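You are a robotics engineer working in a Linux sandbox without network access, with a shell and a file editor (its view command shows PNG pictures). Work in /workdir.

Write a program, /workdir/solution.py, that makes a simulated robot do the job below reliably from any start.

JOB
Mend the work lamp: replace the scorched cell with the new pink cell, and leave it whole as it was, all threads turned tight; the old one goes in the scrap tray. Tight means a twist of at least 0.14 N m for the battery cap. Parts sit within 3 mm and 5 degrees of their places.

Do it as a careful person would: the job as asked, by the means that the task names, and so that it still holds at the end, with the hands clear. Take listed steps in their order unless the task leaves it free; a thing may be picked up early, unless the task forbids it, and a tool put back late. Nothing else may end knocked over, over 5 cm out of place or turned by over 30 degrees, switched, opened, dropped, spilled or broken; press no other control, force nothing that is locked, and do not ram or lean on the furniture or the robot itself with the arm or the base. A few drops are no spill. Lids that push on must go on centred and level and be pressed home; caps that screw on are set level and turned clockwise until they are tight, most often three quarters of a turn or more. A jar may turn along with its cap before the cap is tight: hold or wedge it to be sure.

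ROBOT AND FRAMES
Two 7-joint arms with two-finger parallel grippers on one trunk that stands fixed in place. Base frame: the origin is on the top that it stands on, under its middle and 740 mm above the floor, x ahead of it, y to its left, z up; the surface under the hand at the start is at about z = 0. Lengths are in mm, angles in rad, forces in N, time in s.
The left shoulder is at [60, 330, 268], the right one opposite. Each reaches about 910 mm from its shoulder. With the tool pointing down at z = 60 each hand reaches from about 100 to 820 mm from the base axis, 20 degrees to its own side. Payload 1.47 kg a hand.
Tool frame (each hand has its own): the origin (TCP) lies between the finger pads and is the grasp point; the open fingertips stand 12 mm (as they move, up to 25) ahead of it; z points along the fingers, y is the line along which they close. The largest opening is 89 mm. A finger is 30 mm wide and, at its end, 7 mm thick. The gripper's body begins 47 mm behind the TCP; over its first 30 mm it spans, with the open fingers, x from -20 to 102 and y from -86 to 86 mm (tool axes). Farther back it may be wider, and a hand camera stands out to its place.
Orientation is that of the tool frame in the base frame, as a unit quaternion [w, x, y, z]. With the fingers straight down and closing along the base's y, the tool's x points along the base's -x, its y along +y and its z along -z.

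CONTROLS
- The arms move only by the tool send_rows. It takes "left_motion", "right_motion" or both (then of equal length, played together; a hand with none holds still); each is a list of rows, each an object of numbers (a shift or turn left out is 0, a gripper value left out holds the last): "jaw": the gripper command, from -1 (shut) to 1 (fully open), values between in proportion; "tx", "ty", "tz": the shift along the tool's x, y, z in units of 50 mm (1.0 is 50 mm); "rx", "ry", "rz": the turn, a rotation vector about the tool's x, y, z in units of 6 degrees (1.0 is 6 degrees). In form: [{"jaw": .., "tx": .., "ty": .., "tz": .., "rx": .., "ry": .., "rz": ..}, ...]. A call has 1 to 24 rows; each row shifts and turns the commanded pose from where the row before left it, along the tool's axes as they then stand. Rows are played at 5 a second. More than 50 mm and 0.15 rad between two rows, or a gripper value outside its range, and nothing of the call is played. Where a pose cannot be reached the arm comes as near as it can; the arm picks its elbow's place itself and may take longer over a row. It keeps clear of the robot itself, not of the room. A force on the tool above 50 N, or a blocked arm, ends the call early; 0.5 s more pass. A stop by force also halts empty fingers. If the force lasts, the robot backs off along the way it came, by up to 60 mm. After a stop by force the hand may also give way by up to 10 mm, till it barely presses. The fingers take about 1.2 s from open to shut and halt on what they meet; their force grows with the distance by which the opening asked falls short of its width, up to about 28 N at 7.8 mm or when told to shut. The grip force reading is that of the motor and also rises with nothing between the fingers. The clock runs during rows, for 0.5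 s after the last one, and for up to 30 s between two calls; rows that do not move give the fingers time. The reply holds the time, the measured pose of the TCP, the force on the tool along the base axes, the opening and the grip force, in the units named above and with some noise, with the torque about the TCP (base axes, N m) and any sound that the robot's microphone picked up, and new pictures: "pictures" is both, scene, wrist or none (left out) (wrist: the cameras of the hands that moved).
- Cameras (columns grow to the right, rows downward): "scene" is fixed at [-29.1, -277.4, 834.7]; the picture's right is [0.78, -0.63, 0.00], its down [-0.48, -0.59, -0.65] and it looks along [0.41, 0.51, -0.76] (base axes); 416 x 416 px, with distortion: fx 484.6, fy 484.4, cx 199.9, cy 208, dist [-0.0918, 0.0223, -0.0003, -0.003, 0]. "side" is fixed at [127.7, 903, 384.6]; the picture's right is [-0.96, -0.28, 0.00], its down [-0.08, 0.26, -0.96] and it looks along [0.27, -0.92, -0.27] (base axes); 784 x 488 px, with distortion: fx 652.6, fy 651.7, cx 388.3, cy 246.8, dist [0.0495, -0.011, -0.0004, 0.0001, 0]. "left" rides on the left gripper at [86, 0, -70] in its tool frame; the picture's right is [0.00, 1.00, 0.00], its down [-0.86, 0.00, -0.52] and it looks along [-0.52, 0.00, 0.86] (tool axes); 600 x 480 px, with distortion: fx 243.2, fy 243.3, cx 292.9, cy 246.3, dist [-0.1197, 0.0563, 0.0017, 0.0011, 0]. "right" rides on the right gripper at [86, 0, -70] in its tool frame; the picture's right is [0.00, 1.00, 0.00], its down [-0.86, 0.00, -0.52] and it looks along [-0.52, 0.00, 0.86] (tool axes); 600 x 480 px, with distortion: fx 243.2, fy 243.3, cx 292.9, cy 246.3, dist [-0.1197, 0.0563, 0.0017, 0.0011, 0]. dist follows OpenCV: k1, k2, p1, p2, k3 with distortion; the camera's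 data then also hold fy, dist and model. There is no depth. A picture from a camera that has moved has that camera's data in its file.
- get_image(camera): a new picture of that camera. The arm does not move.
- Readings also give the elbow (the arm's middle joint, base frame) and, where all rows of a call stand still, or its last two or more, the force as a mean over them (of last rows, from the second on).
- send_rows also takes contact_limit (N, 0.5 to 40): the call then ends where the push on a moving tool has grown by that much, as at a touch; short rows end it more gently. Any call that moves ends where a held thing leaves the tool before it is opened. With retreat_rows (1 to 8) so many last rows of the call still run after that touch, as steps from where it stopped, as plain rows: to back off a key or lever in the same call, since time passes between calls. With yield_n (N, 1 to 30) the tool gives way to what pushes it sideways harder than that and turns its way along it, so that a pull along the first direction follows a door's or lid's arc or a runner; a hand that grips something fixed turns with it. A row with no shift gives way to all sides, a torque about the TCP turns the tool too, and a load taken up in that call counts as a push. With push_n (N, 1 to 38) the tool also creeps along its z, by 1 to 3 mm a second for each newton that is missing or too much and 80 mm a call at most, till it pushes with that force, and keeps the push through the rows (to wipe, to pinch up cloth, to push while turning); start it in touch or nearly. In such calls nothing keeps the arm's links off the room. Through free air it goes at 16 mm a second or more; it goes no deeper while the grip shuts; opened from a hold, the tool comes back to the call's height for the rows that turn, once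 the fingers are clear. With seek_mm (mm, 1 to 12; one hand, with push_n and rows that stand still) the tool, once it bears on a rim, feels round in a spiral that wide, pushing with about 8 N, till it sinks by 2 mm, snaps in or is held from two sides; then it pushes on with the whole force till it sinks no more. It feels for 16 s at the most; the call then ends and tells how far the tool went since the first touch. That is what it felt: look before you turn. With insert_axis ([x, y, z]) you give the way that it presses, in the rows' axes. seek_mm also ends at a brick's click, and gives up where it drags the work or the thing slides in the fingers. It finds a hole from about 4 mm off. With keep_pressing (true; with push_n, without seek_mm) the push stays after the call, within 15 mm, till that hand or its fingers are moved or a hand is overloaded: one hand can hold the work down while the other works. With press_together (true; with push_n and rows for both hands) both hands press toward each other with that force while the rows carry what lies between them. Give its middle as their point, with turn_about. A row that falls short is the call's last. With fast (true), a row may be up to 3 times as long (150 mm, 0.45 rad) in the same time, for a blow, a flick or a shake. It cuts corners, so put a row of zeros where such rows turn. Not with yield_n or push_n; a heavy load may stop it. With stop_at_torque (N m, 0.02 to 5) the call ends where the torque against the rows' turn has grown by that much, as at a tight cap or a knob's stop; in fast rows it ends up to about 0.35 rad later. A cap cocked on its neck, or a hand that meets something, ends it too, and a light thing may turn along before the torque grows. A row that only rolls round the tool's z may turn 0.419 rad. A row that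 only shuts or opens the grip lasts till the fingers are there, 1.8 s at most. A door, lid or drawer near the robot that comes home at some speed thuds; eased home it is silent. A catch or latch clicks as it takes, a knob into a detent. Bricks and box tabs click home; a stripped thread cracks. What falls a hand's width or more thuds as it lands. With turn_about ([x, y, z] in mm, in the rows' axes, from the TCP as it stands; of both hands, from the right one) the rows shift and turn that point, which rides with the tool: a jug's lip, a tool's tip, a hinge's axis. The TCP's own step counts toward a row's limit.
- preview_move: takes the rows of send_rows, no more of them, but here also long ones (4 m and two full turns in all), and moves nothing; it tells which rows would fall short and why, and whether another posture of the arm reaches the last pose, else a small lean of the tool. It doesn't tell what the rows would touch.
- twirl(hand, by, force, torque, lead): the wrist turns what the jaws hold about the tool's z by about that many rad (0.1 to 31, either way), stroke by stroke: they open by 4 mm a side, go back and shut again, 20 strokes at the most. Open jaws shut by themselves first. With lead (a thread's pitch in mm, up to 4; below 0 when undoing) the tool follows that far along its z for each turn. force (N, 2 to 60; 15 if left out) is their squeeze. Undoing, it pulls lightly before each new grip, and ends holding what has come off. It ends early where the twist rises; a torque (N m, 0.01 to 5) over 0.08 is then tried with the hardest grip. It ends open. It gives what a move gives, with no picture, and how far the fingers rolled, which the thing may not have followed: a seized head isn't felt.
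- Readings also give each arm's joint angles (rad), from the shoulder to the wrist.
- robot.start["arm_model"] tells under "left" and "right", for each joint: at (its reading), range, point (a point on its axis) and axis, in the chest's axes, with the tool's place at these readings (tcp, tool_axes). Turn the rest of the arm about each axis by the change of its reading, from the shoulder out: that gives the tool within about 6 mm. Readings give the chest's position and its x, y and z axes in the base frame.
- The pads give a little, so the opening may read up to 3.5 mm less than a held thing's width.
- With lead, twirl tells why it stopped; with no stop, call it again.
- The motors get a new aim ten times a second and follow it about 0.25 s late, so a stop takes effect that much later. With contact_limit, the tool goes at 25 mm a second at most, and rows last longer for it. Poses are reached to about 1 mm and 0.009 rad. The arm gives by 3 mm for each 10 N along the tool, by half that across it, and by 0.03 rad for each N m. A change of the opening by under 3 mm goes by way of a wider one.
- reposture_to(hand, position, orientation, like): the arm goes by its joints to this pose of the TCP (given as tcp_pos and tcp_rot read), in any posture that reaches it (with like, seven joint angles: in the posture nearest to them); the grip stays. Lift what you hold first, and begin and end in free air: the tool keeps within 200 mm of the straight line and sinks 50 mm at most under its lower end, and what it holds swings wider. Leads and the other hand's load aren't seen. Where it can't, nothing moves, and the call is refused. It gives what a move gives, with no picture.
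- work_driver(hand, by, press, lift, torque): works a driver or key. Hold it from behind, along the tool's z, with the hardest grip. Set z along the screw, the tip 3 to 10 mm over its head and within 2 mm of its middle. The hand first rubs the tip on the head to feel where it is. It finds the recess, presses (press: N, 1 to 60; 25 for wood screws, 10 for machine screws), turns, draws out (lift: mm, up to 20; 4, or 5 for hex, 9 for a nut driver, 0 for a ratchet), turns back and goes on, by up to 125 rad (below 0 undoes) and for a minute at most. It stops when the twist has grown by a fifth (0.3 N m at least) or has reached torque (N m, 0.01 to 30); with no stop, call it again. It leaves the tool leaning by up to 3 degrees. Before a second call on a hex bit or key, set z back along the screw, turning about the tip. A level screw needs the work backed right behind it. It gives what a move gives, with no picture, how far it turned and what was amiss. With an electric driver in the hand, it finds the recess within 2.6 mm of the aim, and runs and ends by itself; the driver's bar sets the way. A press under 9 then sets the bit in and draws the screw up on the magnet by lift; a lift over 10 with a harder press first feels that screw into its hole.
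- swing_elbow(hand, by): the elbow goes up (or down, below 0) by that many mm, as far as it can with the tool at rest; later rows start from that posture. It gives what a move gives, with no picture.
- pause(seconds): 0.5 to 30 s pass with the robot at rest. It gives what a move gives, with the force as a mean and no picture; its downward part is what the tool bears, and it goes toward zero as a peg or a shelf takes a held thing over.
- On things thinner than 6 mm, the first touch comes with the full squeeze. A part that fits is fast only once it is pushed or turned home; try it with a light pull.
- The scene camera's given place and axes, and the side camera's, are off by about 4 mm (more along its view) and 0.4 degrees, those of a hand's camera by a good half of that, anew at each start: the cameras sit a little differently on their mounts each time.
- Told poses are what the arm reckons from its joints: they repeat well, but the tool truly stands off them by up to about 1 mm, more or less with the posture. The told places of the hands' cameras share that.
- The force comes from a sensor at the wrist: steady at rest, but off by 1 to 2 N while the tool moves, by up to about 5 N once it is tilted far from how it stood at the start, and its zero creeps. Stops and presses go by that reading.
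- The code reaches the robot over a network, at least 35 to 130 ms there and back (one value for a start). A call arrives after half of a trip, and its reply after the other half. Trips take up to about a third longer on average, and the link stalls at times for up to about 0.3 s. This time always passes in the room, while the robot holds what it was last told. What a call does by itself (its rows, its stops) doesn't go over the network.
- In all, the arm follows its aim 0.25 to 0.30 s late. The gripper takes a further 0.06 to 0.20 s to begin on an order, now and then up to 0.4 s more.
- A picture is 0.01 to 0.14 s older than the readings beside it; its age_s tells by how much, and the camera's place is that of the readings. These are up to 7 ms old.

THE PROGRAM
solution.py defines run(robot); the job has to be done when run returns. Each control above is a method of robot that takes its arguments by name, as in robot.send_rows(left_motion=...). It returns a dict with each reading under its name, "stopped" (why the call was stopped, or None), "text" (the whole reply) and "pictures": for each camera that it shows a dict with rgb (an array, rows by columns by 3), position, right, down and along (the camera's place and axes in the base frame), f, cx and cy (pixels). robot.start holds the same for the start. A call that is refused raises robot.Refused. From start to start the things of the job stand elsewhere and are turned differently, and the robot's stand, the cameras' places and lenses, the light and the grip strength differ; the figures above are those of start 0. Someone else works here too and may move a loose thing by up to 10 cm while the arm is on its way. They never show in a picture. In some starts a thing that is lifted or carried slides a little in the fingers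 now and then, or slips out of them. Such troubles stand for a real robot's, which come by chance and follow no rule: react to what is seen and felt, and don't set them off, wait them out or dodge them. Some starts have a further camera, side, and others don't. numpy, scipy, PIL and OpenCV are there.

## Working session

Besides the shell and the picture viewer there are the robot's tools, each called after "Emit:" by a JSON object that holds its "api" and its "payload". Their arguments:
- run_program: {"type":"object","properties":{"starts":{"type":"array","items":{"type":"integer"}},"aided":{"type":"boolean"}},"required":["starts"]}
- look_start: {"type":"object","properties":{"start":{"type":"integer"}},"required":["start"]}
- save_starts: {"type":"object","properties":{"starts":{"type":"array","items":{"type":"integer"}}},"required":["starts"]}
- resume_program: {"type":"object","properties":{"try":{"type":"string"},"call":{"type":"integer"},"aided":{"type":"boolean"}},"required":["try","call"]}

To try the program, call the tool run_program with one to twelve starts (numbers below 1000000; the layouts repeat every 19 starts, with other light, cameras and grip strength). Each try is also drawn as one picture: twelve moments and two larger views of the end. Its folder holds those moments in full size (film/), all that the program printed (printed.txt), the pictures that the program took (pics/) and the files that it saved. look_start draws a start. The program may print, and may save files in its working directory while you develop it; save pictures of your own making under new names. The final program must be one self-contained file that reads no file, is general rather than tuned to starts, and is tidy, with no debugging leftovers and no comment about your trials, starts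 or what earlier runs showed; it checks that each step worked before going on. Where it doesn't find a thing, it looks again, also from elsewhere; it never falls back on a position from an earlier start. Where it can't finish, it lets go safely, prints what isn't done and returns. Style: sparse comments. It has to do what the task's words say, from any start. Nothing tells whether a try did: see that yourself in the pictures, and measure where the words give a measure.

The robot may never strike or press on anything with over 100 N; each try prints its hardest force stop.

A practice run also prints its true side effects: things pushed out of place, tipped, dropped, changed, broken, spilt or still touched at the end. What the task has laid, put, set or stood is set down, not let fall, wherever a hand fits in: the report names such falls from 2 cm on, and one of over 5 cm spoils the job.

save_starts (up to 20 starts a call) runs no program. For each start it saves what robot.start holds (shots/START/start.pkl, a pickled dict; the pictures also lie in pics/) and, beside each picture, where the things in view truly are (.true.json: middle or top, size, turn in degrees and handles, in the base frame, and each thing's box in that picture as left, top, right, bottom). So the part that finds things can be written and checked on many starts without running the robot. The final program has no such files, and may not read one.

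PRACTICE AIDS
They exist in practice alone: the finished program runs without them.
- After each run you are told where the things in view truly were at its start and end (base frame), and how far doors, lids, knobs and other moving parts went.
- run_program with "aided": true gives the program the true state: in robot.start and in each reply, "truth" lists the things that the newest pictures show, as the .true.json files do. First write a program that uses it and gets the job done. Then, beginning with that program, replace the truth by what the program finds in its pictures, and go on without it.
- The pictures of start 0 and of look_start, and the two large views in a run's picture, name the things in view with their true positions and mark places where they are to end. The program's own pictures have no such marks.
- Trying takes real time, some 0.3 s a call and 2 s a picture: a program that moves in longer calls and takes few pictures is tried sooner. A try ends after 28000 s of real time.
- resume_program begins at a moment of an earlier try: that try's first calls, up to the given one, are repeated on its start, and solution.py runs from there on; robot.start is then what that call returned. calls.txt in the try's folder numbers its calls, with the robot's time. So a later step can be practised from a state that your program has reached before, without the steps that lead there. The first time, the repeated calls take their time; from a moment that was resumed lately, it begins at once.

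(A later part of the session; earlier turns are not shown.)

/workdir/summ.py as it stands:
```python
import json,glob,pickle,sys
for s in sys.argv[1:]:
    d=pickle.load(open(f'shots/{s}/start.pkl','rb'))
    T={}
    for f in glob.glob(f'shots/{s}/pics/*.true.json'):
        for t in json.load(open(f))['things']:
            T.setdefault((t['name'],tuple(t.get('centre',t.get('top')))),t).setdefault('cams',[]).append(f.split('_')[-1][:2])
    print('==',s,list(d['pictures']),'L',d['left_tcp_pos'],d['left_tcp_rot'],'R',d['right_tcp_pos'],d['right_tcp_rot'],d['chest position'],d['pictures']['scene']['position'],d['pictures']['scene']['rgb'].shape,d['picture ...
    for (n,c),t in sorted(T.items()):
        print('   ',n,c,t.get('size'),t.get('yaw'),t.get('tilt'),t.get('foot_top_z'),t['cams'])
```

```bash
cd /workdir && cat src/b_hand.py
```

```text
# ---------------------------------------------------------------- the hand

FINGER_TIP = 24.5
ACROSS_JAWS = np.array([0.0, 1.0, 0.0])
TRAVEL_Z, SURVEY_Z = 140.0, 320.0
WRIST_RANGE = 150 * DEG
# The wrist joint lies behind the TCP and beside the tool's axis.
WRIST_BEHIND, WRIST_BESIDE, WRIST_REACH = 247.0, 76.0, 630.0
ROW_KEYS = ("tx", "ty", "tz", "rx", "ry", "rz")


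class Setback(Exception):
    """A step did not work, but may when it is begun again."""


@dataclass
class Pose:
    """A tool pose with the fingers closing level: the camera's side faces azimuth, raised by tilt."""
    pos: np.ndarray
    azimuth: float
    tilt: float = 0.0

    @property
    def axes(self):
        x = heading(self.azimuth)
        return np.c_[x, np.cross(x, UP), -UP] @ turn([0, self.tilt, 0])

    def shifted(self, by):
        return Pose(self.pos + by, self.azimuth, self.tilt)

    def at_height(self, z):
        return Pose(at(self.pos, z), self.azimuth, self.tilt)

    def toward(self, other, t):
        return Pose(self.pos + t * (other.pos - self.pos), self.azimuth + t * (other.azimuth - self.azimuth),
                    self.tilt + t * (other.tilt - self.tilt))

    def rows_to(self, other, step):
        angle = np.hypot(other.azimuth - self.azimuth, other.tilt - self.tilt)
        return max(np.linalg.norm(other.pos - self.pos) / step, angle / 0.125)

    def route_to(self, other):
        """Close poses along the way; wide turns are made with the tool upright."""
        stops = [self, other]
        if abs(other.azimuth - self.azimuth) > 15 * DEG:
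            stops[1:1] = [Pose(self.pos, self.azimuth), Pose(other.pos, other.azimuth)]
        return [a.toward(b, t) for a, b in zip(stops, stops[1:]) for t in np.linspace(0, 1, int(a.rows_to(b, 6)) + 2)]


def hand_points(opening):
    """Points on the fingers and, with some room to spare, on the gripper's body and camera."""
    def both(*ys):
        return [side * (opening / 2 + y) for y in ys for side in (1, -1)]

    return np.vstack([
        corners((-15, -8, 0, 8, 15), both(0, 7), np.arange(FINGER_TIP, 5, -5)),
        corners((-15, 0, 15), both(0, 6, 12), (5, 0, -5, -10)),
        corners((-17, 0, 17), both(8, 16, 24), (-15, -22, -29, -36)),
        corners((-20, 0, 20), both(20, 35, 50), (-42,)),
        corners((-30, -10, 10, 30), range(-54, 55, 12), (-42, -50)),
        corners((-62, -45), (-22, 0, 22), (-74, -125)),
        corners(range(42, 115, 12), range(-30, 31, 12), (-55,)),
        corners((-48, 0, 48), (-55, -25, 0, 25, 55), (-110, -150, -190, -230, -280))])


class Hand:
    def __init__(self, robot, side):
        self.robot, self.side = robot, side
        start = robot.start
        joint = np.array(start["arm_model"][side]["point"][0])
        self.shoulder = np.array(start["chest position"]) + joint @ np.array(start["chest axes"])
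        self.read(start)
        self.aim = (self.pos, self.axes)
        self.rest = {name: list(map(float, start[f"{side}_{reading}"]))
                     for name, reading in (("position", "tcp_pos"), ("orientation", "tcp_rot"), ("like", "joint angles"))}
        self.tare()

    def read(self, reply):
        def reading(name):
            return np.array(reply[f"{self.side}_{name}"], float)

        self.pos, self.width = reading("tcp_pos"), float(reading("gripper_width"))
        self.axes = Rotation.from_quat(np.roll(reading("tcp_rot"), -1)).as_matrix()
        self.load = np.r_[reading("contact_force"), reading("torque")]
        self.joints, self.elbow, self.stopped = reading("joint angles"), reading("elbow"), reply["stopped"]

    def tare(self):
        self.zero, self.push = self.load, 0.0

    @property
    def force(self):
        return (self.load - self.zero)[:3]

    @property
    def twist(self):
        """The torque against a clockwise turn."""
        return float((self.load - self.zero)[5])

    def outward(self, pos):
        """The azimuth in the middle of the wrist's range."""
        return bearing(pos - self.shoulder)

    def pose_at(self, pos, azimuth, tilt=0.0):
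        middle = self.outward(pos)
        return Pose(np.array(pos, float), middle + wrap(azimuth - middle), tilt)

    def can_turn_to(self, pose):
        """Whether the wrist stays in range and reach, off the trunk, and bent: straight, it may flip over."""
        outward, along = self.outward(pose.pos), pose.axes[:, 2]
        arm = pose.pos - WRIST_BEHIND * along - self.shoulder
        stretch = np.hypot(arm @ along, np.linalg.norm(np.cross(arm, along)) - WRIST_BESIDE)
        return (abs(pose.azimuth - outward) <= WRIST_RANGE and stretch < WRIST_REACH + 10
                and along @ heading(outward) < 0.42 and arm[0] > 50)

    def within_reach(self, pos):
        """The nearest point at that height which the upright tool reaches with ease."""
        arm = pos + WRIST_BEHIND * UP - self.shoulder
        limit = np.sqrt((WRIST_REACH - 15) ** 2 - arm[2] ** 2) + WRIST_BESIDE
        return at(self.shoulder + unit(at(arm, 0)) * np.clip(np.hypot(*arm[:2]), 200 + pos[2] / 4, limit), pos[2])

    @property
    def pose(self):
        """The commanded pose, which rows start from."""
        pos, axes = self.aim
        wound = self.outward(pos) - self.joints[6]
        azimuth = wound + wrap(bearing(axes[:, 1]) + np.pi / 2 - wound)
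        return Pose(pos, azimuth, float(np.arctan2(axes[2, 0], -axes[2, 2])))

    def play(self, frames, **options):
        for first in range(0, len(frames), 24):
            start, rows = self.aim[0], []
            for frame in frames[first:first + 24]:
                (pos, axes), self.aim = self.aim, frame
                shift, spin = axes.T @ (frame[0] - pos), Rotation.from_matrix(axes.T @ frame[1]).as_rotvec()
                rows.append(dict(zip(ROW_KEYS, np.r_[shift / 50, spin / (6 * DEG)].tolist())))
            self.read(self.robot.send_rows(**{f"{self.side}_motion": rows}, **options))
            if self.stopped:
                way = unit(self.aim[0] - start)
                on_line = (start + way * ((self.pos - start) @ way), self.aim[1])
                self.aim = on_line if "row's line" in self.stopped else (self.pos, self.axes)
                break

    def pass_through(self, path, step=35.0):
        """Moves evenly through the poses, step mm a row at the most."""
        path = [self.pose] + path
        marks = np.cumsum([0] + [a.rows_to(b, step) + 1e-6 for a, b in zip(path, path[1:])])
        places = np.interp(np.linspace(0, marks[-1], int(marks[-1]) + 2)[1:], marks, np.arange(len(path)) - 1e-9)
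        poses = [path[int(t)].toward(path[int(t) + 1], t % 1) for t in places]
        self.play([(pose.pos, pose.axes) for pose in poses])
        if self.stopped or np.linalg.norm(self.pos - self.aim[0]) > 8:
            self.aim = (self.pos, self.axes)
            raise Setback(self.stopped or "a pose is out of reach")
        # Rows are only relative, so the aim is kept in step with the readings.
        pos, axes = self.aim
        spin = Rotation.from_matrix(axes.T @ self.axes).as_rotvec()
        self.aim = (pos + 0.35 * (self.pos - pos), axes @ turn(0.35 * spin))

    def shift(self, by, step=10.0, roll=0.0, **options):
        pos, axes = self.aim
        count = int(max(np.linalg.norm(by) / step, abs(roll) / 0.14)) + 1
        self.play([(pos + t * by, axes @ turn(UP * t * roll)) for t in np.arange(1, count + 1) / count], **options)

    def feel(self, by, limit=3.0):
        """Shifts the tool until it touches; tells whether it did."""
        self.shift(by, step=3.0, contact_limit=limit)
        return bool(self.stopped)

    def screw(self, angle, push, **options):
        """Turns the held cap along its thread while pressing it down with about that force."""
        out = heading(self.outward(self.pos))
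        give = np.diag([0.18, 0.18, 0.52]) + 0.14 * (np.outer(out, UP) + np.outer(UP, out))
        change = (push - self.push) * UP + (0.28 if angle else 0.6) * (self.push * UP - self.force)
        self.shift(-give @ change - UP * THREAD_PITCH * angle / (2 * np.pi), roll=angle, **options)
        self.push = 0.0 if self.stopped else push

    def set_jaws(self, opening):
        row = {"jaw": float(np.clip(opening / 44.5 - 1, -1, 1))}
        self.read(self.robot.send_rows(**{f"{self.side}_motion": [row]}))

    def wait(self, seconds):
        self.read(self.robot.pause(seconds=seconds))

    def keep_elbow_up(self):
        if abs(np.cross(heading(self.outward(self.pos)), self.elbow - self.shoulder)[2]) > 45:
            self.read(self.robot.swing_elbow(hand=self.side, by=100))

    def unwind(self):
        """Where the arm has twisted itself up, takes it back to its first posture."""
        if self.joints[5] < 0.1 or np.abs(self.joints[[2, 4]]).max() > 1.6 or abs(self.axes[2, 1]) > 0.02:
            self.shift(UP * (SURVEY_Z - self.pos[2]), step=25)
            self.read(self.robot.reposture_to(hand=self.side, **self.rest))
            self.aim = (self.pos, self.axes)

    def covers(self, view):
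        """The part of the hand camera's picture that the gripper fills."""
        covered = np.zeros(view.hidden.shape, bool)
        covered[int(view.project(self.pos + self.axes @ [0, 0, -22])[0, 1]):] = True
        for side in (1, -1):
            inner, tip, root, knuckle = side * (self.width / 2 + np.array([-1, 10, 20, 42]))
            finger = np.vstack([corners((-17, 17), (inner, tip), (FINGER_TIP,)),
                                corners((-19, 19), (inner, root), (-5, -30))])
            for solid in (finger, corners((-19, 19), (inner, knuckle), (-14, -35))):
                covered |= view.silhouette(self.pos + solid @ self.axes.T)
        return covered
```

```bash
cd /workdir && sed -n 1,420p src/c_job.py
```

```text
# ---------------------------------------------------------------- looking and handling

class Worker:
    """The right hand, with what it knows of the bench."""

    def __init__(self, robot):
        self.robot, self.hand = robot, Hand(robot, "right")
        self.gains, self.mount = balance(robot.start["pictures"]["right"]["rgb"]), np.zeros(6)
        self.plan = Plan()
        self.lamp = self.tray = self.held = None
        self.parts, self.blocks = {}, []

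    @property
    def carried(self):
        return self.held.carried(self.hand.pos, self.hand.axes)

    def heights(self, without=None):
        solids = self.blocks + [part.points for kind, part in self.parts.items() if kind is not without]
        if self.lamp:
            solids += self.lamp.solids
        if self.tray:
            rim = self.tray.place(prism(*TRAY_HALF, 0, (TRAY_HEIGHT,), 1))
            solids += [rim[[i - 1, i]] for i in range(4)]
        heights = self.plan.ground.copy()
        if without in self.parts and without is not NEW_CELL:
            own = morph(Plan.footprint(self.parts[without].points), cv2.MORPH_DILATE, 9)
            heights[own] = BOARD_Z * self.plan.board[own]
        for solid in solids:
            heights = np.maximum(heights, Plan.footprint(solid) * np.float32(solid[:, 2].max()))
        return cv2.dilate(heights, np.ones((3, 3)))

    def shortfalls(self, poses, openings, without=None):
        """By how much each pose would have to rise for the hand and its load to be clear."""
        load = np.zeros((0, 3))
        if self.held and without is None:
            load = np.vstack([self.held.points, (self.held.points + self.held.centre) / 2])
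        heights = self.heights(without)
        places = (pose.pos + np.vstack([hand_points(opening), load]) @ pose.axes.T
                  for pose, opening in zip(poses, np.broadcast_to(openings, len(poses))))
        return np.array([np.max(heights[Plan.index(place)] - place[:, 2]) for place in places])

    def travel(self, goal):
        """Goes up, across above everything on the way, and down to the goal."""
        hand = self.hand
        start = hand.pose
        path = start.route_to(goal)
        needed = np.array([pose.pos[2] for pose in path]) + self.shortfalls(path, hand.width) + 8
        needed = ndimage.maximum_filter1d(needed, 7)
        if not self.held:
            needed = np.maximum(needed + 10, TRAVEL_Z)
        needed[[0, -1]] = np.maximum(needed[[0, -1]], [start.pos[2], goal.pos[2]])
        levels = np.minimum(np.maximum.accumulate(needed), np.maximum.accumulate(needed[::-1])[::-1])
        across = [pose.at_height(z) for pose, z in zip(path, levels)]
        for leg in (across[:1], across, [goal]):
            if hand.pose.rows_to(leg[-1], 10) > 0.15:
                hand.pass_through(leg, 18.0 if self.held else 35.0)

    def above(self, point, z):
        """A pose with the camera on the robot's side, where the lights do not glare."""
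        azimuth = min(np.pi, self.hand.outward(point) + WRIST_RANGE - 10 * DEG)
        return Pose(self.hand.within_reach(at(point, z)), azimuth)

    def look(self, pose=None):
        if pose:
            self.travel(pose.shifted(UP * max(self.shortfalls([pose], self.hand.width)[0] + 6, 0)))
            if not self.held:
                self.hand.keep_elbow_up()
        view = View(self.robot.get_image(camera="right")["pictures"]["right"], self.gains, self.mount)
        view.hidden = self.hand.covers(view)
        return view

    def past_load(self, view):
        return view.past([self.carried.points] if self.held else [])

    def past_fixtures(self, view, kind, level):
        """Blanks out the lamp and the blocks where they could hide a part at that height, or pass for it."""
        body, neck = self.lamp.solids
        if level < LAMP_TOP - 10:
            return view.past([body, neck] + (self.blocks if kind is CAP else []), ~view.masks["pink"])
        if kind is OLD_CELL:
            return view.past([neck]).past([body], ~view.silhouette(body[body[:, 2] > LAMP_TOP]))
        return view

    def surveys(self, around):
        """Views from high up: first over the given point, then from places round it."""
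        for dx, dy in ((0, 0), (-40, -150), (-40, 150), (-130, 0), (40, 0), (-40, -300), (-40, 300)):
            spot = np.clip(around[:2] + [dx, dy], [250, -220], [370, 300])
            view = self.past_load(self.look(self.above(at(spot, 0), SURVEY_Z)))
            self.plan.add(view)
            yield view

    def search_lamp(self):
        for view in self.surveys(self.lamp.foot if self.lamp else self.hand.pos):
            found = find_lamp(view)
            if found:
                self.lamp = found[0]
                return
        raise Setback("the lamp is not in sight")

    def look_at_lamp(self):
        """Updates the lamp's pose from a close view."""
        for turned in (0, 40 * DEG, 80 * DEG):
            pose = self.above(self.lamp.neck(0), TRAVEL_Z)
            pose.azimuth -= turned
            view = self.look(pose.shifted(-30 * heading(pose.azimuth)))
            found = find_lamp(view)
            if found:
                moved, self.lamp = apart(found[0].neck(0), self.lamp.neck(0)), found[0]
                if moved < 15:
                    return view
            else:
                self.search_lamp()
        raise Setback("the lamp cannot be measured")

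    def spot(self, view, kind):
        """Likely places of a part on the bench or on top of the lamp, the best first."""
        found = []
        for level, within in ((BOARD_Z, np.inf), (BOARD_Z + LAMP_TOP, 50)):
            found += [(score, part) for score, part in spot_parts(self.past_fixtures(view, kind, level), kind, self.plan, level)
                      if apart(part.centre, self.lamp.foot) < within]
        return [part for _, part in sorted(found, key=lambda pair: -pair[0])]

    def note(self, view, kind):
        for guess in self.spot(view, kind)[:1]:
            self.parts[kind] = guess

    def inspect(self, guess):
        """Measures a part from two sides, or from four unless it plainly stands upright."""
        pose, views = self.above(guess.centre, max(TRAVEL_Z, guess.high + 62)), []
        for sides in ((75, 0), (225, 150)):
            for degrees in sides:
                view = self.look(Pose(pose.pos, pose.azimuth - degrees * DEG))
                views.append(self.past_fixtures(view, guess.kind, guess.low))
            part = measure_part(views, guess)
            if part and part.axis[2] == 1 and min(agreement(view, part) for view in views) > 0.75:
                break
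        if part:
            if self.plan.board[Plan.index(part.points)].all():
                part.centre[2] += max(BOARD_Z - part.low, 0)
            self.parts[part.kind] = part
        return part

    def locate(self, kind):
        """Measures a part where it was last seen, or else searches the bench for it."""
        last = self.parts.get(kind)
        part = last and self.inspect(last)
        if part:
            return part
        self.parts.pop(kind, None)
        tried = []
        for view in self.surveys(last.centre if last else self.lamp.foot):
            for guess in self.spot(view, kind):
                reachable = apart(self.hand.within_reach(guess.centre), guess.centre) < 60
                if reachable and sum(apart(guess.centre, spot) < 20 for spot in tried) < 2:
                    tried.append(guess.centre)
                    part = self.inspect(guess)
                    if part:
                        return part
        raise Setback(f"the {kind.name} is not in sight")

    def check_grip(self, held=None):
        held = held or self.held
        if not -3.5 < self.hand.width - held.width_along(ACROSS_JAWS) < 2.5:
            raise Setback(f"the {held.kind.name} is not between the fingers")

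    def grip(self, part, pose, slack=18.0):
        """Closes in on a part along the fingers and grips it."""
        hand, way = self.hand, pose.axes[:, 2]
        lead = FINGER_TIP + 15 - np.min((part.points - pose.pos) @ way)
        hand.set_jaws(part.width_along(pose.axes[:, 1]) + slack)
        self.travel(pose.shifted(-lead * way))
        if part.kind is CAP or not self.is_in_lamp(part):
            if 0 <= agreement(self.past_fixtures(self.look(), part.kind, part.low), part) < 0.3:
                raise Setback(f"the {part.kind.name} is no longer where it was")
        if hand.feel((lead - 3) * way) and (pose.pos - hand.pos) @ way > 6:
            hand.shift(-20 * way)
            raise Setback(f"the fingers met something on their way to the {part.kind.name}")
        hand.feel(-1.5 * way if hand.stopped else pose.pos - hand.pos)
        self.shut_on(part)

    def shut_on(self, part):
        hand = self.hand
        hand.tare()
        hand.set_jaws(0)
        held = part.relative_to(hand.pos, hand.axes)
        held.centre[1] = 0
        held.axis = unit(held.axis * (ACROSS_JAWS if abs(held.axis[1]) > 0.7 else 1 - ACROSS_JAWS))
        self.check_grip(held)
        self.held = held
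        self.parts.pop(part.kind, None)

    def roomiest(self, poses, opening, without):
        """The first of the poses that is clear, or else the one nearest to it; opening depends on the pose."""
        poses = [pose for pose in poses if self.hand.can_turn_to(pose)]
        if not poses:
            raise Setback(f"the {without.name}'s place is out of reach")
        return poses[np.argmin(np.maximum(self.shortfalls(poses, list(map(opening, poses)), without), 0))]

    def take(self, part):
        """Grips a part from above, by its sides or else by its ends, where the hand has most room."""
        kind, slack = part.kind, 10.0
        usual = self.above(part.centre, 0).azimuth
        sides = bearing(part.axis) + np.array([0, np.pi])
        if abs(part.axis[2]) > np.cos(5 * DEG):
            slack, sides = 18.0, usual - np.arange(0, 360, 30) * DEG
        if part.stands:
            upper = part.centre + part.axis * np.sign(part.axis[2]) * (kind.length - kind.grip_depth) / 2
            grips = [(at(upper, part.high - kind.grip_depth), sides)]
        else:
            grips = [(part.centre + part.axis * kind.length * t - 7.5 * UP, sides) for t in (0, 0.2, -0.2, 0.4, -0.4)]
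            if abs(part.axis[2]) < 0.2:
                beside = unit(np.cross(part.axis, UP))
                grips += [(part.centre + beside * t - 7.5 * UP, sides + np.pi / 2) for t in (0, 8, -8)]
        poses = [self.hand.pose_at(spot + FINGER_TIP * UP, azimuth) for spot, azimuths in grips
                 for azimuth in sorted(azimuths, key=lambda a: abs(wrap(a - usual)))]
        self.grip(part, self.roomiest(poses, lambda pose: part.width_along(pose.axes[:, 1]) + slack, kind), slack)

    def holding_at(self, centre, azimuth, standing=True):
        """The pose that holds the load upright (or level) with its centre at the given point."""
        x, _, z = self.held.axis
        tilt = np.arctan2(-x, z) if standing else np.arctan2(z, x)
        pose = self.hand.pose_at(centre, azimuth, wrap(2 * tilt) / 2)
        return pose.shifted(-pose.axes @ self.held.centre)

    def release(self):
        hand, part = self.hand, self.carried
        hand.set_jaws(self.held.width_along(ACROSS_JAWS) + 14)
        self.held, self.parts[part.kind] = None, part
        way = hand.axes[:, 2]
        hand.shift(way * min(np.min((part.points - hand.pos) @ way) - FINGER_TIP - 12, -10))

    def set_down(self, pose):
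        """Carries the load to where it should come to rest, and lowers it until it does."""
        self.travel(pose.shifted(15 * UP))
        self.check_grip()
        self.hand.feel(-35 * UP)
        self.check_grip()
        self.release()

    def workable(self, poses, opening, without=None):
        return all(map(self.hand.can_turn_to, poses)) and self.shortfalls(poses, opening, without).max() < 1

    def park(self, then_tip=False):
        """Sets the load down on a near, bare spot of the board that leaves the hand room."""
        kind, standing = self.held.kind, self.carried.stands
        room = ndimage.distance_transform_edt(self.plan.bare & (self.heights() <= BOARD_Z))[::5, ::5] * Plan.CELL
        spots = Plan.GRID[::5, ::5]
        cost = np.linalg.norm(spots - self.hand.pos[:2], axis=2) - 6 * np.minimum(room, 55)
        for spot in spots[room > 25][np.argsort(cost[room > 25])][:100]:
            centre = at(spot, BOARD_Z + (kind.length / 2 if standing else kind.radius))
            for azimuth in self.above(centre, 0).azimuth - np.arange(0, 300, 30) * DEG:
                poses = [self.holding_at(centre, azimuth, standing)]
                if then_tip:
                    part = self.held.carried(poses[0].pos, poses[0].axes)
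                    for spare in (-8 * DEG, 8 * DEG):
                        poses += self.tipping_poses(part, (azimuth if standing else bearing(-part.axis)) + spare)
                if self.workable(poses, self.hand.width + 28, kind):
                    self.set_down(poses[0])
                    return
        raise Setback("there is no free place on the board")

    def tipping_poses(self, part, azimuth):
        """Where to grip a part, and where to set it down a quarter turn nearer to upright."""
        now, then = (part.kind.length / 2, part.kind.radius)[::1 if part.stands else -1]
        up, back = max(28.5 - now, now - 10), max(31 - then, then - 10)
        first = self.hand.pose_at(part.centre + up * UP - back * heading(azimuth), azimuth, 55 * DEG)
        second = part.centre + (then - now + back) * UP + up * heading(azimuth)
        return [first, Pose(second, first.azimuth, -35 * DEG)]

    def upright(self, kind):
        """Finds a part and, where it lies or is upside down, stands it the right way up."""
        for _ in range(6):
            part = self.locate(kind)
            if part.stands and part.axis[2] > 0:
                return part
            azimuths = np.arange(180, -180, -10) * DEG if part.stands else [bearing(-part.axis)]
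            choices = (self.tipping_poses(part, azimuth) for azimuth in azimuths)
            poses = next((poses for poses in choices if self.workable(poses, 2 * kind.radius + 18, kind)), None)
            if poses:
                self.grip(part, poses[0])
                self.set_down(self.holding_at(self.held.carried(poses[1].pos, poses[1].axes).centre,
                                              poses[1].azimuth, not part.stands))
            else:
                self.take(part)
                self.park(then_tip=True)
        raise Setback(f"the {kind.name} cannot be stood up")

    def let_go(self):
        """Sets down whatever is still held and lifts the open hand clear."""
        hand = self.hand
        for last_try in (False, False, True):
            try:
                hand.wait(1.0)
                lost = self.held if hand.width < 12 else None
                if lost:
                    self.held = None
                elif self.held and (last_try or self.is_in_lamp(self.carried)):
                    hand.screw(0, 0)
                    hand.feel(-hand.pos[2] * UP, 5.0)
                    self.release()
                elif self.held:
                    self.park()
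                hand.set_jaws(max(hand.width + 6, 40))
                hand.shift(UP * max(TRAVEL_Z - hand.pos[2], 0), step=25)
                hand.unwind()
                if lost:
                    self.note(next(self.surveys(hand.pos)), lost.kind)
                return
            except (Setback, self.robot.Refused) as trouble:
                print(f"Setback: {trouble}")

    def is_in_lamp(self, part):
        rim = self.lamp.neck(NECK_TOP)
        return apart(part.centre, rim) < 8 and part.low < rim[2] + (1 if part.kind is CAP else -8)


# ---------------------------------------------------------------- the job

class Mender(Worker):
    """Each step looks first, returns True where it finds its work done, and else does some of it."""

    def __init__(self, robot):
        super().__init__(robot)
        self.home = None
        self.turns_out = 0.0
        self.threaded, self.tightened = True, False

    def clear_left_hand(self):
        left = Hand(self.robot, "left")
        left.pass_through([Pose(left.shoulder + [280, 230, 90], left.pose.azimuth)])
        return True

    def study_lamp(self):
        """Finds the lamp, and from views all round it the hand camera's mount error."""
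        view = self.look()
        self.plan.add(view)
        found = find_lamp(view)
        self.lamp = found[0] if found else self.lamp
        self.search_lamp()
        sightings = []
        for degrees, z in ((135, 200), (135, 140), (45, 140), (-45, 140), (-135, 140), (-45, 200), (45, 200)):
            azimuth = self.hand.outward(self.lamp.foot) + degrees * DEG
            view = self.look(Pose(at(self.lamp.neck(0), z) - 20 * heading(azimuth), azimuth))
            found = find_lamp(view)
            if found:
                self.lamp = found[0]
                sightings.append((view, *found[1:]))
        if len(sightings) < 4:
            raise Setback("the lamp shows in too few views")
        lamp, mount, misfit = calibrate(self.lamp, sightings)
        if misfit > 1.0:
            raise Setback("the views of the lamp do not agree")
        self.lamp, self.home, self.mount = lamp, lamp, mount
        self.parts = {CAP: self.cap_on_neck(), OLD_CELL: self.cell_in_lamp(OLD_CELL)}
        return True

    def study_bench(self):
        for count, view in enumerate(self.surveys(self.lamp.foot), 1):
            self.tray = self.tray or find_tray(view)
            self.blocks += find_blocks(view.past(self.lamp.solids + [self.cap_on_neck().points]), self.plan)
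            self.note(view, NEW_CELL)
            if count > 1 and self.tray and NEW_CELL in self.parts:
                return True
        raise Setback(f"the {'pink cell' if self.tray else 'scrap tray'} is not in sight")

    def cap_on_neck(self):
        height = np.clip(CAP_SEAT + THREAD_PITCH * self.turns_out, CAP_SEAT, CAP_LOOSE)
        return Part(CAP, self.lamp.neck(height + CAP.length / 2), UP)

    def cell_in_lamp(self, kind):
        return Part(kind, self.lamp.neck(BORE_FLOOR + kind.length / 2), UP)

    def wound_up(self, direction):
        """The grip on the cap from which the wrist has a whole stroke, clockwise for direction 1."""
        cap = self.cap_on_neck()
        return Pose(at(cap.centre, cap.high - CAP.grip_depth + FINGER_TIP),
                    self.hand.outward(cap.centre) + direction * WRIST_RANGE)

    def grip_cap(self, direction):
        self.grip(self.cap_on_neck(), self.wound_up(direction))

    def turn_cap(self, angle, push, **options):
        """Turns the cap clockwise by up to that angle, after a new grip where the stroke is used up."""
        hand, direction = self.hand, np.sign(angle)
        left = direction * (hand.pose.azimuth - self.wound_up(-direction).azimuth)
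        if left < min(abs(angle), 10 * DEG):
            pose, left = self.wound_up(direction), 2 * WRIST_RANGE
            hand.screw(0, 0)
            hand.set_jaws(2 * CAP.radius + 14)
            self.held = None
            hand.pass_through([pose.shifted(6 * UP), pose.shifted(3 * UP)], 3.0)
            hand.pass_through([pose])
            self.shut_on(self.cap_on_neck())
        for _ in range(2):
            if hand.push < push or hand.force[2] < push - 4:
                hand.screw(0, push)
        before = hand.pose.azimuth
        hand.screw(direction * min(abs(angle), left), push, **options)
        self.turns_out += (hand.pose.azimuth - before) / (2 * np.pi)
        self.check_grip()

    def cap_lifts(self):
        """Whether the cap comes up without the lamp's weight on it."""
        hand = self.hand
        hand.screw(0, 0)
        hand.shift(4 * UP, step=1.5)
        self.check_grip()
        if hand.force[2] > -1.2:
            return True
        hand.shift(-4 * UP, step=1.5)
        return False

    def unscrew_cap(self):
        self.grip_cap(-1)
        self.tightened = False
        for degrees in (4, 8, 14, 24) + (50,) * 50:
            at_end = self.turns_out > 0.5 and (self.hand.stopped or self.hand.twist < -0.12)
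            if (at_end or self.turns_out > THREAD_TURNS + 0.15) and self.cap_lifts():
```

```bash
cd /workdir && sed -n 420,900p src/c_job.py
```

```text
            if (at_end or self.turns_out > THREAD_TURNS + 0.15) and self.cap_lifts():
                self.threaded = False
                self.park()
                return
            if self.turns_out < 0.12:
                self.turn_cap(-degrees * DEG, HOLD_FIRM)
            else:
                self.turn_cap(-degrees * DEG, HOLD_DOWN, stop_at_torque=0.14)
        raise Setback("the cap does not come off")

    def remove_cap(self):
        view = self.look_at_lamp()
        if not self.threaded or self.turns_out and agreement(view, self.cap_on_neck()) < 0.4:
            cap = self.locate(CAP)
            self.threaded = False
            if apart(cap.centre, self.lamp.neck(0)) > 40 and cap.low < 40:
                return True
            self.take(cap)
            self.park()
        else:
            self.unscrew_cap()
        return False

    def look_at_tray(self):
        """Updates the tray's pose from a view right above it."""
        for _ in range(3):
            view = self.past_load(self.look(self.above(self.tray.foot, TRAVEL_Z)))
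            tray, before = find_tray(view), self.tray
            self.tray = tray or next(filter(None, map(find_tray, self.surveys(before.foot))), before)
            if tray and apart(tray.foot, before.foot) < 15:
                return view
        raise Setback("the scrap tray is not in sight")

    def lay_in_tray(self):
        """A cell that hangs from the fingers is tilted onto its side, where the arm has room for that."""
        self.look_at_tray()
        floor = self.tray.place([0, 0, TRAY_FLOOR])
        poses = []
        for tilt in (62, 56, 0) if self.carried.stands else (0,):
            for degrees in np.r_[60:151:10, 50:-151:-10]:
                pose = self.hand.pose_at(floor, self.hand.outward(floor) + degrees * DEG, tilt * DEG)
                cell = self.held.carried(pose.pos, pose.axes)
                poses.append(pose.shifted(floor - at(cell.centre, cell.low)))
        self.set_down(self.roomiest(poses, lambda _: self.hand.width + 24, OLD_CELL))

    def scrap_old_cell(self):
        if not self.threaded and cell_in_bore(self.look_at_lamp(), self.lamp) is OLD_CELL:
            cell = self.cell_in_lamp(OLD_CELL)
        elif holds_old_cell(self.look_at_tray(), self.tray):
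            return True
        else:
            cell = self.locate(OLD_CELL)
        self.take(cell)
        self.lay_in_tray()
        return holds_old_cell(self.look_at_tray(), self.tray)

    def bring_over_neck(self):
        """Carries the load over the lamp and looks where both are."""
        hand, kind = self.hand, self.held.kind
        for _ in range(3):
            neck = self.lamp.neck(NECK_TOP)
            pose = self.holding_at(neck + UP * (kind.length / 2 + 14), self.above(neck, 0).azimuth)
            view = self.look(pose.at_height(max(pose.pos[2], TRAVEL_Z + 15)))
            self.check_grip()
            seen = kind is NEW_CELL and fit_held(view, self.held, hand.pos, hand.axes)
            if seen and np.linalg.norm(seen.foot - self.held.foot) > 3.5:
                self.held = seen
            found = find_lamp(self.past_load(view))
            if not found:
                self.search_lamp()
                continue
            self.lamp = found[0]
            if apart(neck, self.lamp.neck(0)) < 3:
                return
        raise Setback("the lamp cannot be measured")

    def line_up(self, point):
        """Brings the load's foot above a point in short steps, which leave the least error."""
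        for height in (11, 8, 5):
            centre = point + (height + self.held.kind.length / 2) * UP
            self.hand.pass_through([self.holding_at(centre, self.hand.pose.azimuth)], 10.0)

    def finds_bore(self, taps):
        self.bring_over_neck()
        mouth = self.lamp.neck(NECK_TOP)
        for radius, degrees in taps:
            self.line_up(mouth + radius * heading(self.hand.pose.azimuth + degrees * DEG))
            self.hand.feel(-18 * UP, 2.5)
            self.check_grip()
            if self.is_in_lamp(self.carried):
                return True
        return False

    def fit_new_cell(self):
        if cell_in_bore(self.look_at_lamp(), self.lamp) is NEW_CELL:
            self.parts[NEW_CELL] = self.cell_in_lamp(NEW_CELL)
            return True
        self.take(self.upright(NEW_CELL))
        if not (self.finds_bore(NEAR_TAPS) or self.finds_bore(WIDE_TAPS)):
            raise Setback("the pink cell does not find the bore")
        self.hand.feel(-50 * UP, 6.0)
        if self.carried.low > self.lamp.neck(BORE_FLOOR + 12)[2]:
            raise Setback("the pink cell sticks in the bore")
        self.release()
        return False

    def set_cap_on(self, cap):
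        self.take(cap)
        self.bring_over_neck()
        self.line_up(self.lamp.neck(BORE_FLOOR + NEW_CELL.length))
        self.hand.feel(-38 * UP)
        self.check_grip()
        self.release()

    def straighten_lamp(self):
        """By its seated cap, slides the lamp back from where the screwing has nudged it."""
        found = find_lamp(self.past_load(self.look()))
        if found and apart(found[0].neck(0), self.home.neck(0)) < 12:
            self.hand.screw(0, 0)
            self.hand.shift(self.home.neck(0) - found[0].neck(0), 2.0, wrap(found[0].yaw - self.home.yaw))
            self.lamp = self.home

    def screw_cap_tight(self):
        hand = self.hand
        if not self.threaded:
            self.turns_out = THREAD_TURNS
        self.grip_cap(1)
        self.threaded = True
        for _ in range(40):
            self.turn_cap(50 * DEG, HOLD_DOWN, stop_at_torque=0.07)
            if hand.stopped or hand.twist > 0.09:
                self.straighten_lamp()
                if self.pulls_tight():
                    self.tightened = True
                    hand.screw(0, 0)
                    self.release()
                    return
        raise Setback("the cap does not get tight")

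    def pulls_tight(self):
        """Turns on in small steps until the twist is there; False where the cap runs freely again."""
        twists = [0.0]
        for _ in range(20):
            self.turn_cap((2 if max(twists) > 0.15 else 3) * DEG, HOLD_FIRM)
            twists.append(self.hand.twist)
            if twists[-1] > TIGHT_TORQUE:
                return True
            if len(twists) > 7 and max(twists) < 0.09:
                return False
        raise Setback("the twist on the cap does not grow")

    def close_lamp(self):
        self.look_at_lamp()
        cap = self.locate(CAP) if self.threaded else self.upright(CAP)
        height = cap.low - self.lamp.foot[2]
        centred = apart(cap.centre, self.lamp.neck(0)) < 2.6 and abs(cap.axis[2]) > np.cos(5 * DEG)
        if self.tightened and centred and height < CAP_SEAT + 2.0:
            return True
        if not self.tightened and centred and height < CAP_LOOSE + 3:
            self.screw_cap_tight()
        elif self.threaded:
            self.turns_out = max(self.turns_out, 0.0)
            self.unscrew_cap()
        else:
            self.set_cap_on(cap)
        return False

    def attempt(self, step):
        for _ in range(12):
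            try:
                if step():
                    return True
            except (Setback, self.robot.Refused) as trouble:
                print(f"Setback: {trouble}")
                self.let_go()
        return False


def run(robot):
    mender = Mender(robot)
    steps = [("moving the left hand aside", mender.clear_left_hand),
             ("finding the lamp", mender.study_lamp),
             ("finding the tray and the pink cell", mender.study_bench),
             ("taking the battery cap off", mender.remove_cap),
             ("putting the scorched cell in the scrap tray", mender.scrap_old_cell),
             ("putting the pink cell in the lamp", mender.fit_new_cell),
             ("screwing the cap back on tight", mender.close_lamp),
             ("checking the scrap tray", mender.scrap_old_cell)]
    for number, (_, step) in enumerate(steps):
        if not mender.attempt(step):
            print("Not done: " + "; ".join(name for name, _ in steps[number:]))
            return
    print("The lamp is mended.")
```

```bash
cd /workdir && cat dev/w1.py; echo ------; cat dev/w3.py; echo ------; cat dev/w6.py; echo -----; cat dev/wrap.py; echo ----; cat dev/drops.py; cat build.sh; ls; ls tries 2>/dev/null | tail -30
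```

```text
__name__='x'; exec(open('/workdir/dev/rp.py').read())
from multiprocessing import Pool
KINDS={k.name:k for k in (CAP,NEW_CELL,OLD_CELL)}
def truth_at(r,n):
    T={}
    for c in r.calls[:n+1]:
        for t in c[2].get('truth') or []: T[t['name']]=t
    return T
def lamp_at(r,n):
    txt=r.log[:re.search(rf'^{n} get_image',r.log,re.M).start()]
    m=re.findall(r'<neck\[\s*(\S+)\s+(\S+)\s+\S+\s*\] (\S+)>',txt)[-1]; x,y,a=map(float,m)
    return Lamp(np.array([x,y,10])-22*heading(a*DEG),a*DEG)
def setup(r):
    plan=Plan(); blocks=None
    for n,c in r.pics:
        if 'study' in c and ('surveys' in c or n==2):
            v=r.view(n); plan.add(v)
            if 'study_bench' in c and blocks is None:
                l=lamp_at(r,n); blocks=find_blocks(v.past([l.place(LAMP_BODY),Part(CAP,l.neck(69),UP).points]),plan)
    return plan,blocks
def fixtures(r,n,blocks,kind,low):
    l=lamp_at(r,n)
    sol=[l.place(LAMP_BODY),l.neck(0)+prism(14,14,14,(0,NECK_TOP))]+blocks
    return [s for s in sol if s[:,2].max()>low+12]
------
exec(open('/workdir/dev/w1.py').read())
def work(d):
    r=Run(d); out=[]
    if not any('study_bench' in c for n,c in r.pics): return out
    plan,blocks=setup(r)
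    ins=[n for n,c in r.pics if c.endswith('inspect>look')]
    groups=[]
    for n in ins:
        r.view(n) if 0 else None
        k=n
        while 'right_tcp_pos' not in r.calls[k][2]: k-=1
        p=np.array(r.calls[k][2]['right_tcp_pos'])
        if groups and n-groups[-1][-1]<=6 and len(groups[-1])<2 and apart(p,lastp)<4: groups[-1].append(n)
        else: groups.append([n])
        lastp=p
    seen=[]
    for g in groups:
        if len(g)<2: continue
        T=truth_at(r,g[1]); views=[r.view(n) for n in g]; p=views[1].tcp[0]
        for name,kind in KINDS.items():
            t=T.get(name); there=t is not None and apart(t['centre'],p)<25
            if there and kind is not CAP and apart(t['centre'],lamp_at(r,g[0]).neck(0))<6: continue
            if not there and not (kind is not NEW_CELL and int(d[5:8])>=14): continue
            key=(name,tuple(t['centre']) if there else tuple((p[:2]/20).round()))
            if seen.count(key)>=2: continue
            seen.append(key)
            low=10 if not there or t['centre'][2]<55 else 66
            guess=resting(kind,at(p,low),UP); t0=time.process_time()
            vs=[v.past(fixtures(r,g[0],blocks,kind,low)) for v in views]
            part=measure_part(vs,guess); dt=time.process_time()-t0
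            if there and part:
                e=part.centre-t['centre']; tilt=np.arccos(part.axis[2])/DEG
                bad=np.hypot(*e[:2])>1.8 or abs(e[2])>4 or abs(tilt-t['tilt'])>5 or (t['tilt']==0 and min(agreement(v,part) for v in vs)<0.8)
                out.append((bad,name,e,f"{d[5:]} {g} {name} err {e.round(1)} tilt {tilt:.0f}/{t['tilt']} ag {[round(agreement(v,part),2) for v in vs]} {dt:.1f}s"))
            elif there or (part and (t is None or np.linalg.norm(part.centre-t['centre'])>10)):
                out.append((True,name,None,f"{d[5:]} {g} {name} {'MISS' if there else 'FALSE'} {t and t['centre']} {t and t['tilt']} {part and (part.centre,part.axis,[round(agreement(v,part),2) for v in vs])}"))
    return out
if __name__=='x':
    R=[]
    for d in [x for a in sys.argv[1:] for x in sorted(glob.glob('runs/'+a))]: R+=work(d)
    for bad,name,e,s in R:
        if bad: print(s)
    for name in KINDS:
        E=np.array([e for b,n,e,s in R if n==name and e is not None])
        if len(E): print(name,len(E),E.mean(0),E.std(0))
------
exec(open('/workdir/dev/w1.py').read())
for d in [x for a in sys.argv[1:] for x in sorted(glob.glob('runs/'+a))]:
    r=Run(d)
    if not any('study_bench' in c for n,c in r.pics): continue
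    plan,blocks=setup(r); w=Worker.__new__(Worker); w.plan=plan; w.blocks=blocks; seen=[]
    for n,c in r.pics:
        if 'surveys' not in c or 'study_lamp' in c: continue
        kind=NEW_CELL if 'study_bench' in c or 'fit_new' in c else OLD_CELL if 'scrap' in c else CAP
        t=truth_at(r,n)[kind.name]; v=r.view(n)
        key=(kind.name,tuple(t['centre']))
        if seen.count(key)>=3: continue
        seen.append(key); w.lamp=lamp_at(r,n); plan.add(v); t0=time.process_time()
        f=w.spot(v,kind)
        print(d[-2:],n,kind.name[:4],[int(x) for x in t['centre']],t['tilt'],'|',*[('OK%.0f'%apart(p.centre,t['centre']) if apart(p.centre,t['centre'])<25 and abs(p.centre[2]-t['centre'][2])<30 else p.centre.astype(int).tolist()) for p in f],'%.1fs'%(time.process_time()-t0))
-----


# ================= dev wrapper
import pickle, sys, time, traceback
np.set_printoptions(precision=2, suppress=True, linewidth=220)
_LOG = open('log.txt', 'w')
def _log(*a):
    _LOG.write(' '.join(str(x) for x in a) + '\n'); _LOG.flush()
def _chain():
    return '>'.join(f.name for f in traceback.extract_stack()[:-2] if f.filename.endswith('solution.py') and f.name not in ('run', 'attempt', 'send', 'call', 'g', '<module>'))
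def _fmt(x):
    if isinstance(x, Part): return f'<{x.kind.name} c{x.centre} a{x.axis} low {x.low:.1f}>'
    if isinstance(x, Lamp): return f'<neck{x.neck(0)} {x.yaw / DEG:.1f}>'
    if isinstance(x, Box): return f'<box{x.foot} {x.yaw / DEG:.1f}>'
    if isinstance(x, Kind): return x.name
    if isinstance(x, (tuple, list)): return '[' + ' '.join(_fmt(y) for y in x) + ']'
    if isinstance(x, np.ndarray) and x.size > 12: return f'#{len(x)}'
    return str(x)
def _spy(name):
    f = globals()[name]
    def g(*a, **k):
        t = time.process_time(); r = f(*a, **k); _log('      =', name, _fmt(r), '%.1fs' % (time.process_time() - t))
        if name == 'calibrate': _log('MOUNT', r[1].tolist())
        return r
    globals()[name] = g
for _n in ('find_lamp', 'calibrate', 'measure_part', 'spot_parts', 'find_tray', 'cell_in_bore', 'fit_held'): _spy(_n)
_print = print
def print(*a):
    _print(*[str(x)[:150] for x in a]); _log('PRINT', *a)
class _Proxy:
    def __init__(s, robot):
        s._r = robot; s.start = robot.start; s.Refused = robot.Refused; s._n = 0; s._f = open('replies.pkl', 'wb'); s._save('start', {}, robot.start)
    def _save(s, name, k, rep):
        rep = dict(rep)
        rep['pictures'] = {c: dict(p, rgb=cv2.imencode('.png', np.asarray(p['rgb']))[1]) for c, p in (rep.get('pictures') or {}).items()}
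        pickle.dump((name, k, rep), s._f); s._f.flush()
    def __getattr__(s, name):
        def call(**k):
            try: rep = _HOOK(s, name, k) or getattr(s._r, name)(**k)
            except s.Refused as e:
                _log('REFUSED', name, e); raise
            s._n += 1; s._save(name, k, rep)
            o = {a: b for a, b in k.items() if not a.endswith('motion')}
            if 'right_tcp_pos' in rep:
                R = Rotation.from_quat(np.roll(rep['right_tcp_rot'], -1)).as_matrix()
                _log(s._n, rep['time_s'], _chain(), o or '', rep['right_tcp_pos'], 'az %.1f t %.1f' % (wrap(bearing(R[:, 1]) + np.pi / 2) / DEG, np.arcsin(R[2, 0]) / DEG), 'F', rep['right_contact_force'], 'T', rep['right_torque'], 'w', rep['right_gripper_width'], ('STOP ' + rep['stopped'][:90]) if rep['stopped'] else '',
                     *[l[:120] for l in rep['text'].split('\n') if not l.startswith(('left', 'right', 'chest', 'time_s', 'stopped', 'head'))])
            else:
                _log(s._n, name, _chain(), rep['text'][:300] if name != 'get_image' else '')
                for t in rep.get('truth') or []:
                    if t['name'] in ('work lamp', 'battery cap', 'scorched cell', 'pink cell'): _log('      T', t['name'], t['centre'], t['yaw'], t['tilt'])
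            return rep
        return call
def _HOOK(proxy, name, k): pass
_run = run
def run(robot):
    _run(_Proxy(robot))
----


_D = {}
_PH = {'A': ('unscrew_cap>park>set_down>travel', 3, 9), 'B': ('lay_in_tray>look_at_tray>look>travel', 7, 15),
       'C': ('finds_bore>bring_over_neck>look>travel', 2, 13), 'D': ('set_cap_on>bring_over_neck>look>travel', 3, 11)}
def _HOOK(proxy, name, k):
    if not _D:
        rng = np.random.default_rng(int(abs(proxy.start['right_tcp_pos'][0] * 1000 + proxy.start['right_tcp_pos'][2] * 77)))
        for key, (_, a, b) in _PH.items(): _D[key] = int(rng.integers(a, b + 1))
        _log('DROPS', _D)
    if name != 'send_rows' or 'right_motion' not in k: return
    chain = _chain()
    for key, (pat, _, _) in _PH.items():
        if pat in chain and _D[key] is not None:
            rows = k['right_motion']
            if _D[key] >= len(rows):
                _D[key] -= len(rows); return
            i = _D[key]; _D[key] = None
            w = 35 if key in 'AD' else 21
            rows = [dict(r) for r in rows[:i + 3]]
            rows[max(i - 2, 0)]['jaw'] = (w + 8) / 44.5 - 1
            r = proxy._r.send_rows(right_motion=rows)
            r = proxy._r.send_rows(right_motion=[{'jaw': -1}])
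            _log('PRINT DROP', key, r['right_tcp_pos'], r['right_gripper_width'], [(t['name'], t['centre'], t['tilt']) for t in r.get('truth') or [] if t['name'] in ('battery cap', 'scorched cell', 'pink cell')])
            r = dict(r); r['stopped'] = 'injected drop ' + key
            return r
#!/bin/bash
cd /workdir
if [ "$1" = final ]; then cat src/*.py > solution.py; else cat src/*.py dev/wrap.py $@ > solution.py; fi
python -c "import ast;ast.parse(open('solution.py').read())"; wc -l solution.py
build.sh
dev
lg.sh
lt.sh
mont.py
pics
runs
shots
solution.py
src
src_v1
src_v2
start0
summ.py
v
```

```bash
cd /workdir && cat dev/rp.py; cat dev/tr3.py; ls runs | tail -60 | tr '\n' ' '; python dev/summ.py '015_*' | cut -c1-260 | head -80
```

```text
import sys,glob,pickle,json,time,re
exec(''.join(open(f).read() for f in sorted(glob.glob('/workdir/src/*.py'))))
np.set_printoptions(precision=2,suppress=True,linewidth=220)
class Run:
    def __init__(s,name):
        s.dir=name if name.startswith('runs') else glob.glob(f'/workdir/runs/{name}')[0]; f=open(s.dir+'/replies.pkl','rb'); s.calls=[]
        while True:
            try: s.calls.append(pickle.load(f))
            except Exception: break
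        s.start=s.calls[0][2]; s.hand=Hand(s,'right'); s.gains=balance(cv2.imdecode(s.start['pictures']['right']['rgb'],1))
        s.log=open(s.dir+'/log.txt').read(); s.pics=[(int(a),b) for a,b in re.findall(r'^(\d+) get_image (\S+)',s.log,re.M)]
        s.mount=np.zeros(6); m=re.findall(r'MOUNT (.*)',s.log)
        if m: s.mount=np.array(eval(m[-1]))
    def view(s,n,mount=None):
        p=dict(s.calls[n][2]['pictures']['right']); p['rgb']=cv2.imdecode(p['rgb'],1)
        k=n
        while 'right_tcp_pos' not in s.calls[k][2]: k-=1
        s.hand.read(s.calls[k][2]); v=View(p,s.gains,s.mount if mount is None else mount); v.hidden=s.hand.covers(v); v.tcp=(s.hand.pos,s.hand.axes); v.n=n; return v
def sheet(ims,cols=3,scale=1,out='/workdir/v/m.jpg',labels=None):
    ims=[cv2.resize(np.ascontiguousarray(np.clip(i,0,255).astype(np.uint8)),None,fx=scale,fy=scale,interpolation=cv2.INTER_CUBIC if scale>1 else cv2.INTER_AREA) for i in ims]
    for i,l in zip(ims,labels or []): cv2.putText(i,str(l),(3,14),0,0.5,(0,255,0),1)
    while len(ims)%cols: ims.append(ims[0]*0)
    cv2.imwrite(out,np.vstack([np.hstack(ims[i:i+cols]) for i in range(0,len(ims),cols)])[...,::-1])
if __name__=='__main__':
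    import argparse
    a=argparse.ArgumentParser(); a.add_argument('r'); a.add_argument('n',nargs='+',type=int); a.add_argument('-c',type=int,default=3); a.add_argument('-s',type=float,default=1); a.add_argument('-b',default='0,0,600,400'); a=a.parse_args()
    r=Run(a.r); l,t,ri,b=map(int,a.b.split(','))
    sheet([r.view(n).rgb[t:b,l:ri]*1.4 for n in a.n],a.c,a.s,labels=a.n)
__name__='x'; exec(open('dev/rp.py').read())
r=Run(sys.argv[1]); h=r.hand
L=r.log.split('\n'); lines={}; extra={}; cur=0
for l in L:
    if re.match(r'\d+ ',l): cur=int(l.split()[0]); lines[cur]=l.split()[2]
    elif l.startswith(('PRINT','REFUSED')) or '=' in l[:8]: extra.setdefault(cur,[]).append(re.sub(' +',' ',l)[:150])
a=sys.argv[2]
if not a.isdigit(): a=[k for k,v in extra.items() if any('DROP '+a in x for x in v)][0]
a=int(a); last=None
for i in range(a,min(a+int(sys.argv[3])+1,len(r.calls))):
    n,k,rep=r.calls[i]
    if 'right_tcp_pos' in rep: h.read(rep)
    nm=[x for x in lines.get(i,'').split('>') if x not in('play','shift','pass_through','look')][-2:]
    tr=[f"{t['name'][:4]}{[int(x) for x in t['centre']]}/{t['tilt']}" for t in rep.get('truth') or [] if any(t['name'].endswith(w) or t['name'].startswith(w) for w in sys.argv[4:]) and 'centre' in t]
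    s='' if tr==last or not tr else ' '.join(tr); last=tr or last
    if n=='get_image': print(i,'IMG',s)
    else: print(i,'>'.join(nm),h.pos.round().astype(int).tolist(),'az%.0f t%.0f'%(wrap(bearing(h.axes[:,1])+np.pi/2)/DEG,np.arcsin(h.axes[2,0])/DEG),'F%.0f'%np.linalg.norm(h.load[:3]),'w%.0f'%h.width,'j',h.joints[[2,4,5,6]].round(1).tolist(),'!' if rep.get('stopped') else '',s)
    for x in extra.get(i,[]): print('   ',x)
004_start0 005_start0 006_start1 006_start10 006_start13 006_start14 006_start2 006_start3 006_start4 006_start5 006_start6 006_start7 006_start8 006_start9 007_start0 008_start0 008_start11 009_start20 009_start21 009_start22 009_start23 010_start24 010_start25 010_start26 010_start27 010_start28 010_start29 010_start30 010_start31 011_start32 011_start33 011_start34 012_start32 012_start34 012_start35 012_start36 013_start37 013_start38 013_start39 013_start40 013_start41 013_start42 013_start43 013_start44 013_start45 013_start46 013_start47 013_start48 014_start49 014_start50 014_start51 014_start52 014_start53 014_start54 015_start49 015_start50 015_start51 015_start52 015_start53 015_start54 015_start49 [1, 18, 5, 73, 25, 42, 101, 175] taps 1 twist -0.24 0.21 F 14 138:sc[1 -1 47] 143:tray[0 -5 0] 163:pi[0 0 51]90 248:pi[0 0 48] 358:ba[-1 0 19] 383:lamp[0 2 1] 423:pi[0 1 44] 423:ba[-1 0 18] 424:lamp[-1 -1 2] 425:lamp[0 0 -2]
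015_start50 [1, 17, 4, 73, 104, 223, 242, 202] taps 1 twist -0.24 0.21 F 14 51:lamp[-2 2 4] 340:sc[1 1 51]90 346:sc[0 0 18]90 369:pi[1 1 51]90 436:pi[1 1 65]64 463:pi[0 1 65]65 490:pi[0 0 64]65 517:pi[0 1 64]65 544:pi[-1 0 64]65 571:pi[0 1 63]66 598:pi[-1 0 51
015_start51 [1, 18, 5, 68, 16, 16, 38, 162] taps 4 twist -0.24 0.22 F 17 133:pi[1 1 45]1 237:ba[0 0 18]1 270:lamp[1 -2 -1] 301:lamp[-2 0 5] 302:pi[0 0 44] 302:ba[0 0 18] 304:lamp[-2 1 -3]
015_start52 [1, 17, 5, 73, 16, 32, 25, 181] taps 1 twist -0.23 0.21 F 15 127:sc[-1 0 46]1 151:pi[0 -1 46] 267:ba[0 0 18] 331:lamp[-2 0 2] 332:pi[0 0 45] 332:ba[0 0 19]
015_start53 [1, 17, 4, 73, 43, 239] taps 0 twist -0.25 0.02 F 14 
015_start54 [1, 17, 4, 73, 20, 32, 87, 160] taps 1 twist -0.24 0.19 F 15 126:sc[-1 0 45]1 172:pi[-1 0 50]90 217:pi[1 -1 53] 311:ba[0 0 18] 374:lamp[3 0 -4] 375:lamp[-2 -1 4] 376:pi[-2 0 43] 376:ba[-1 0 17]
```

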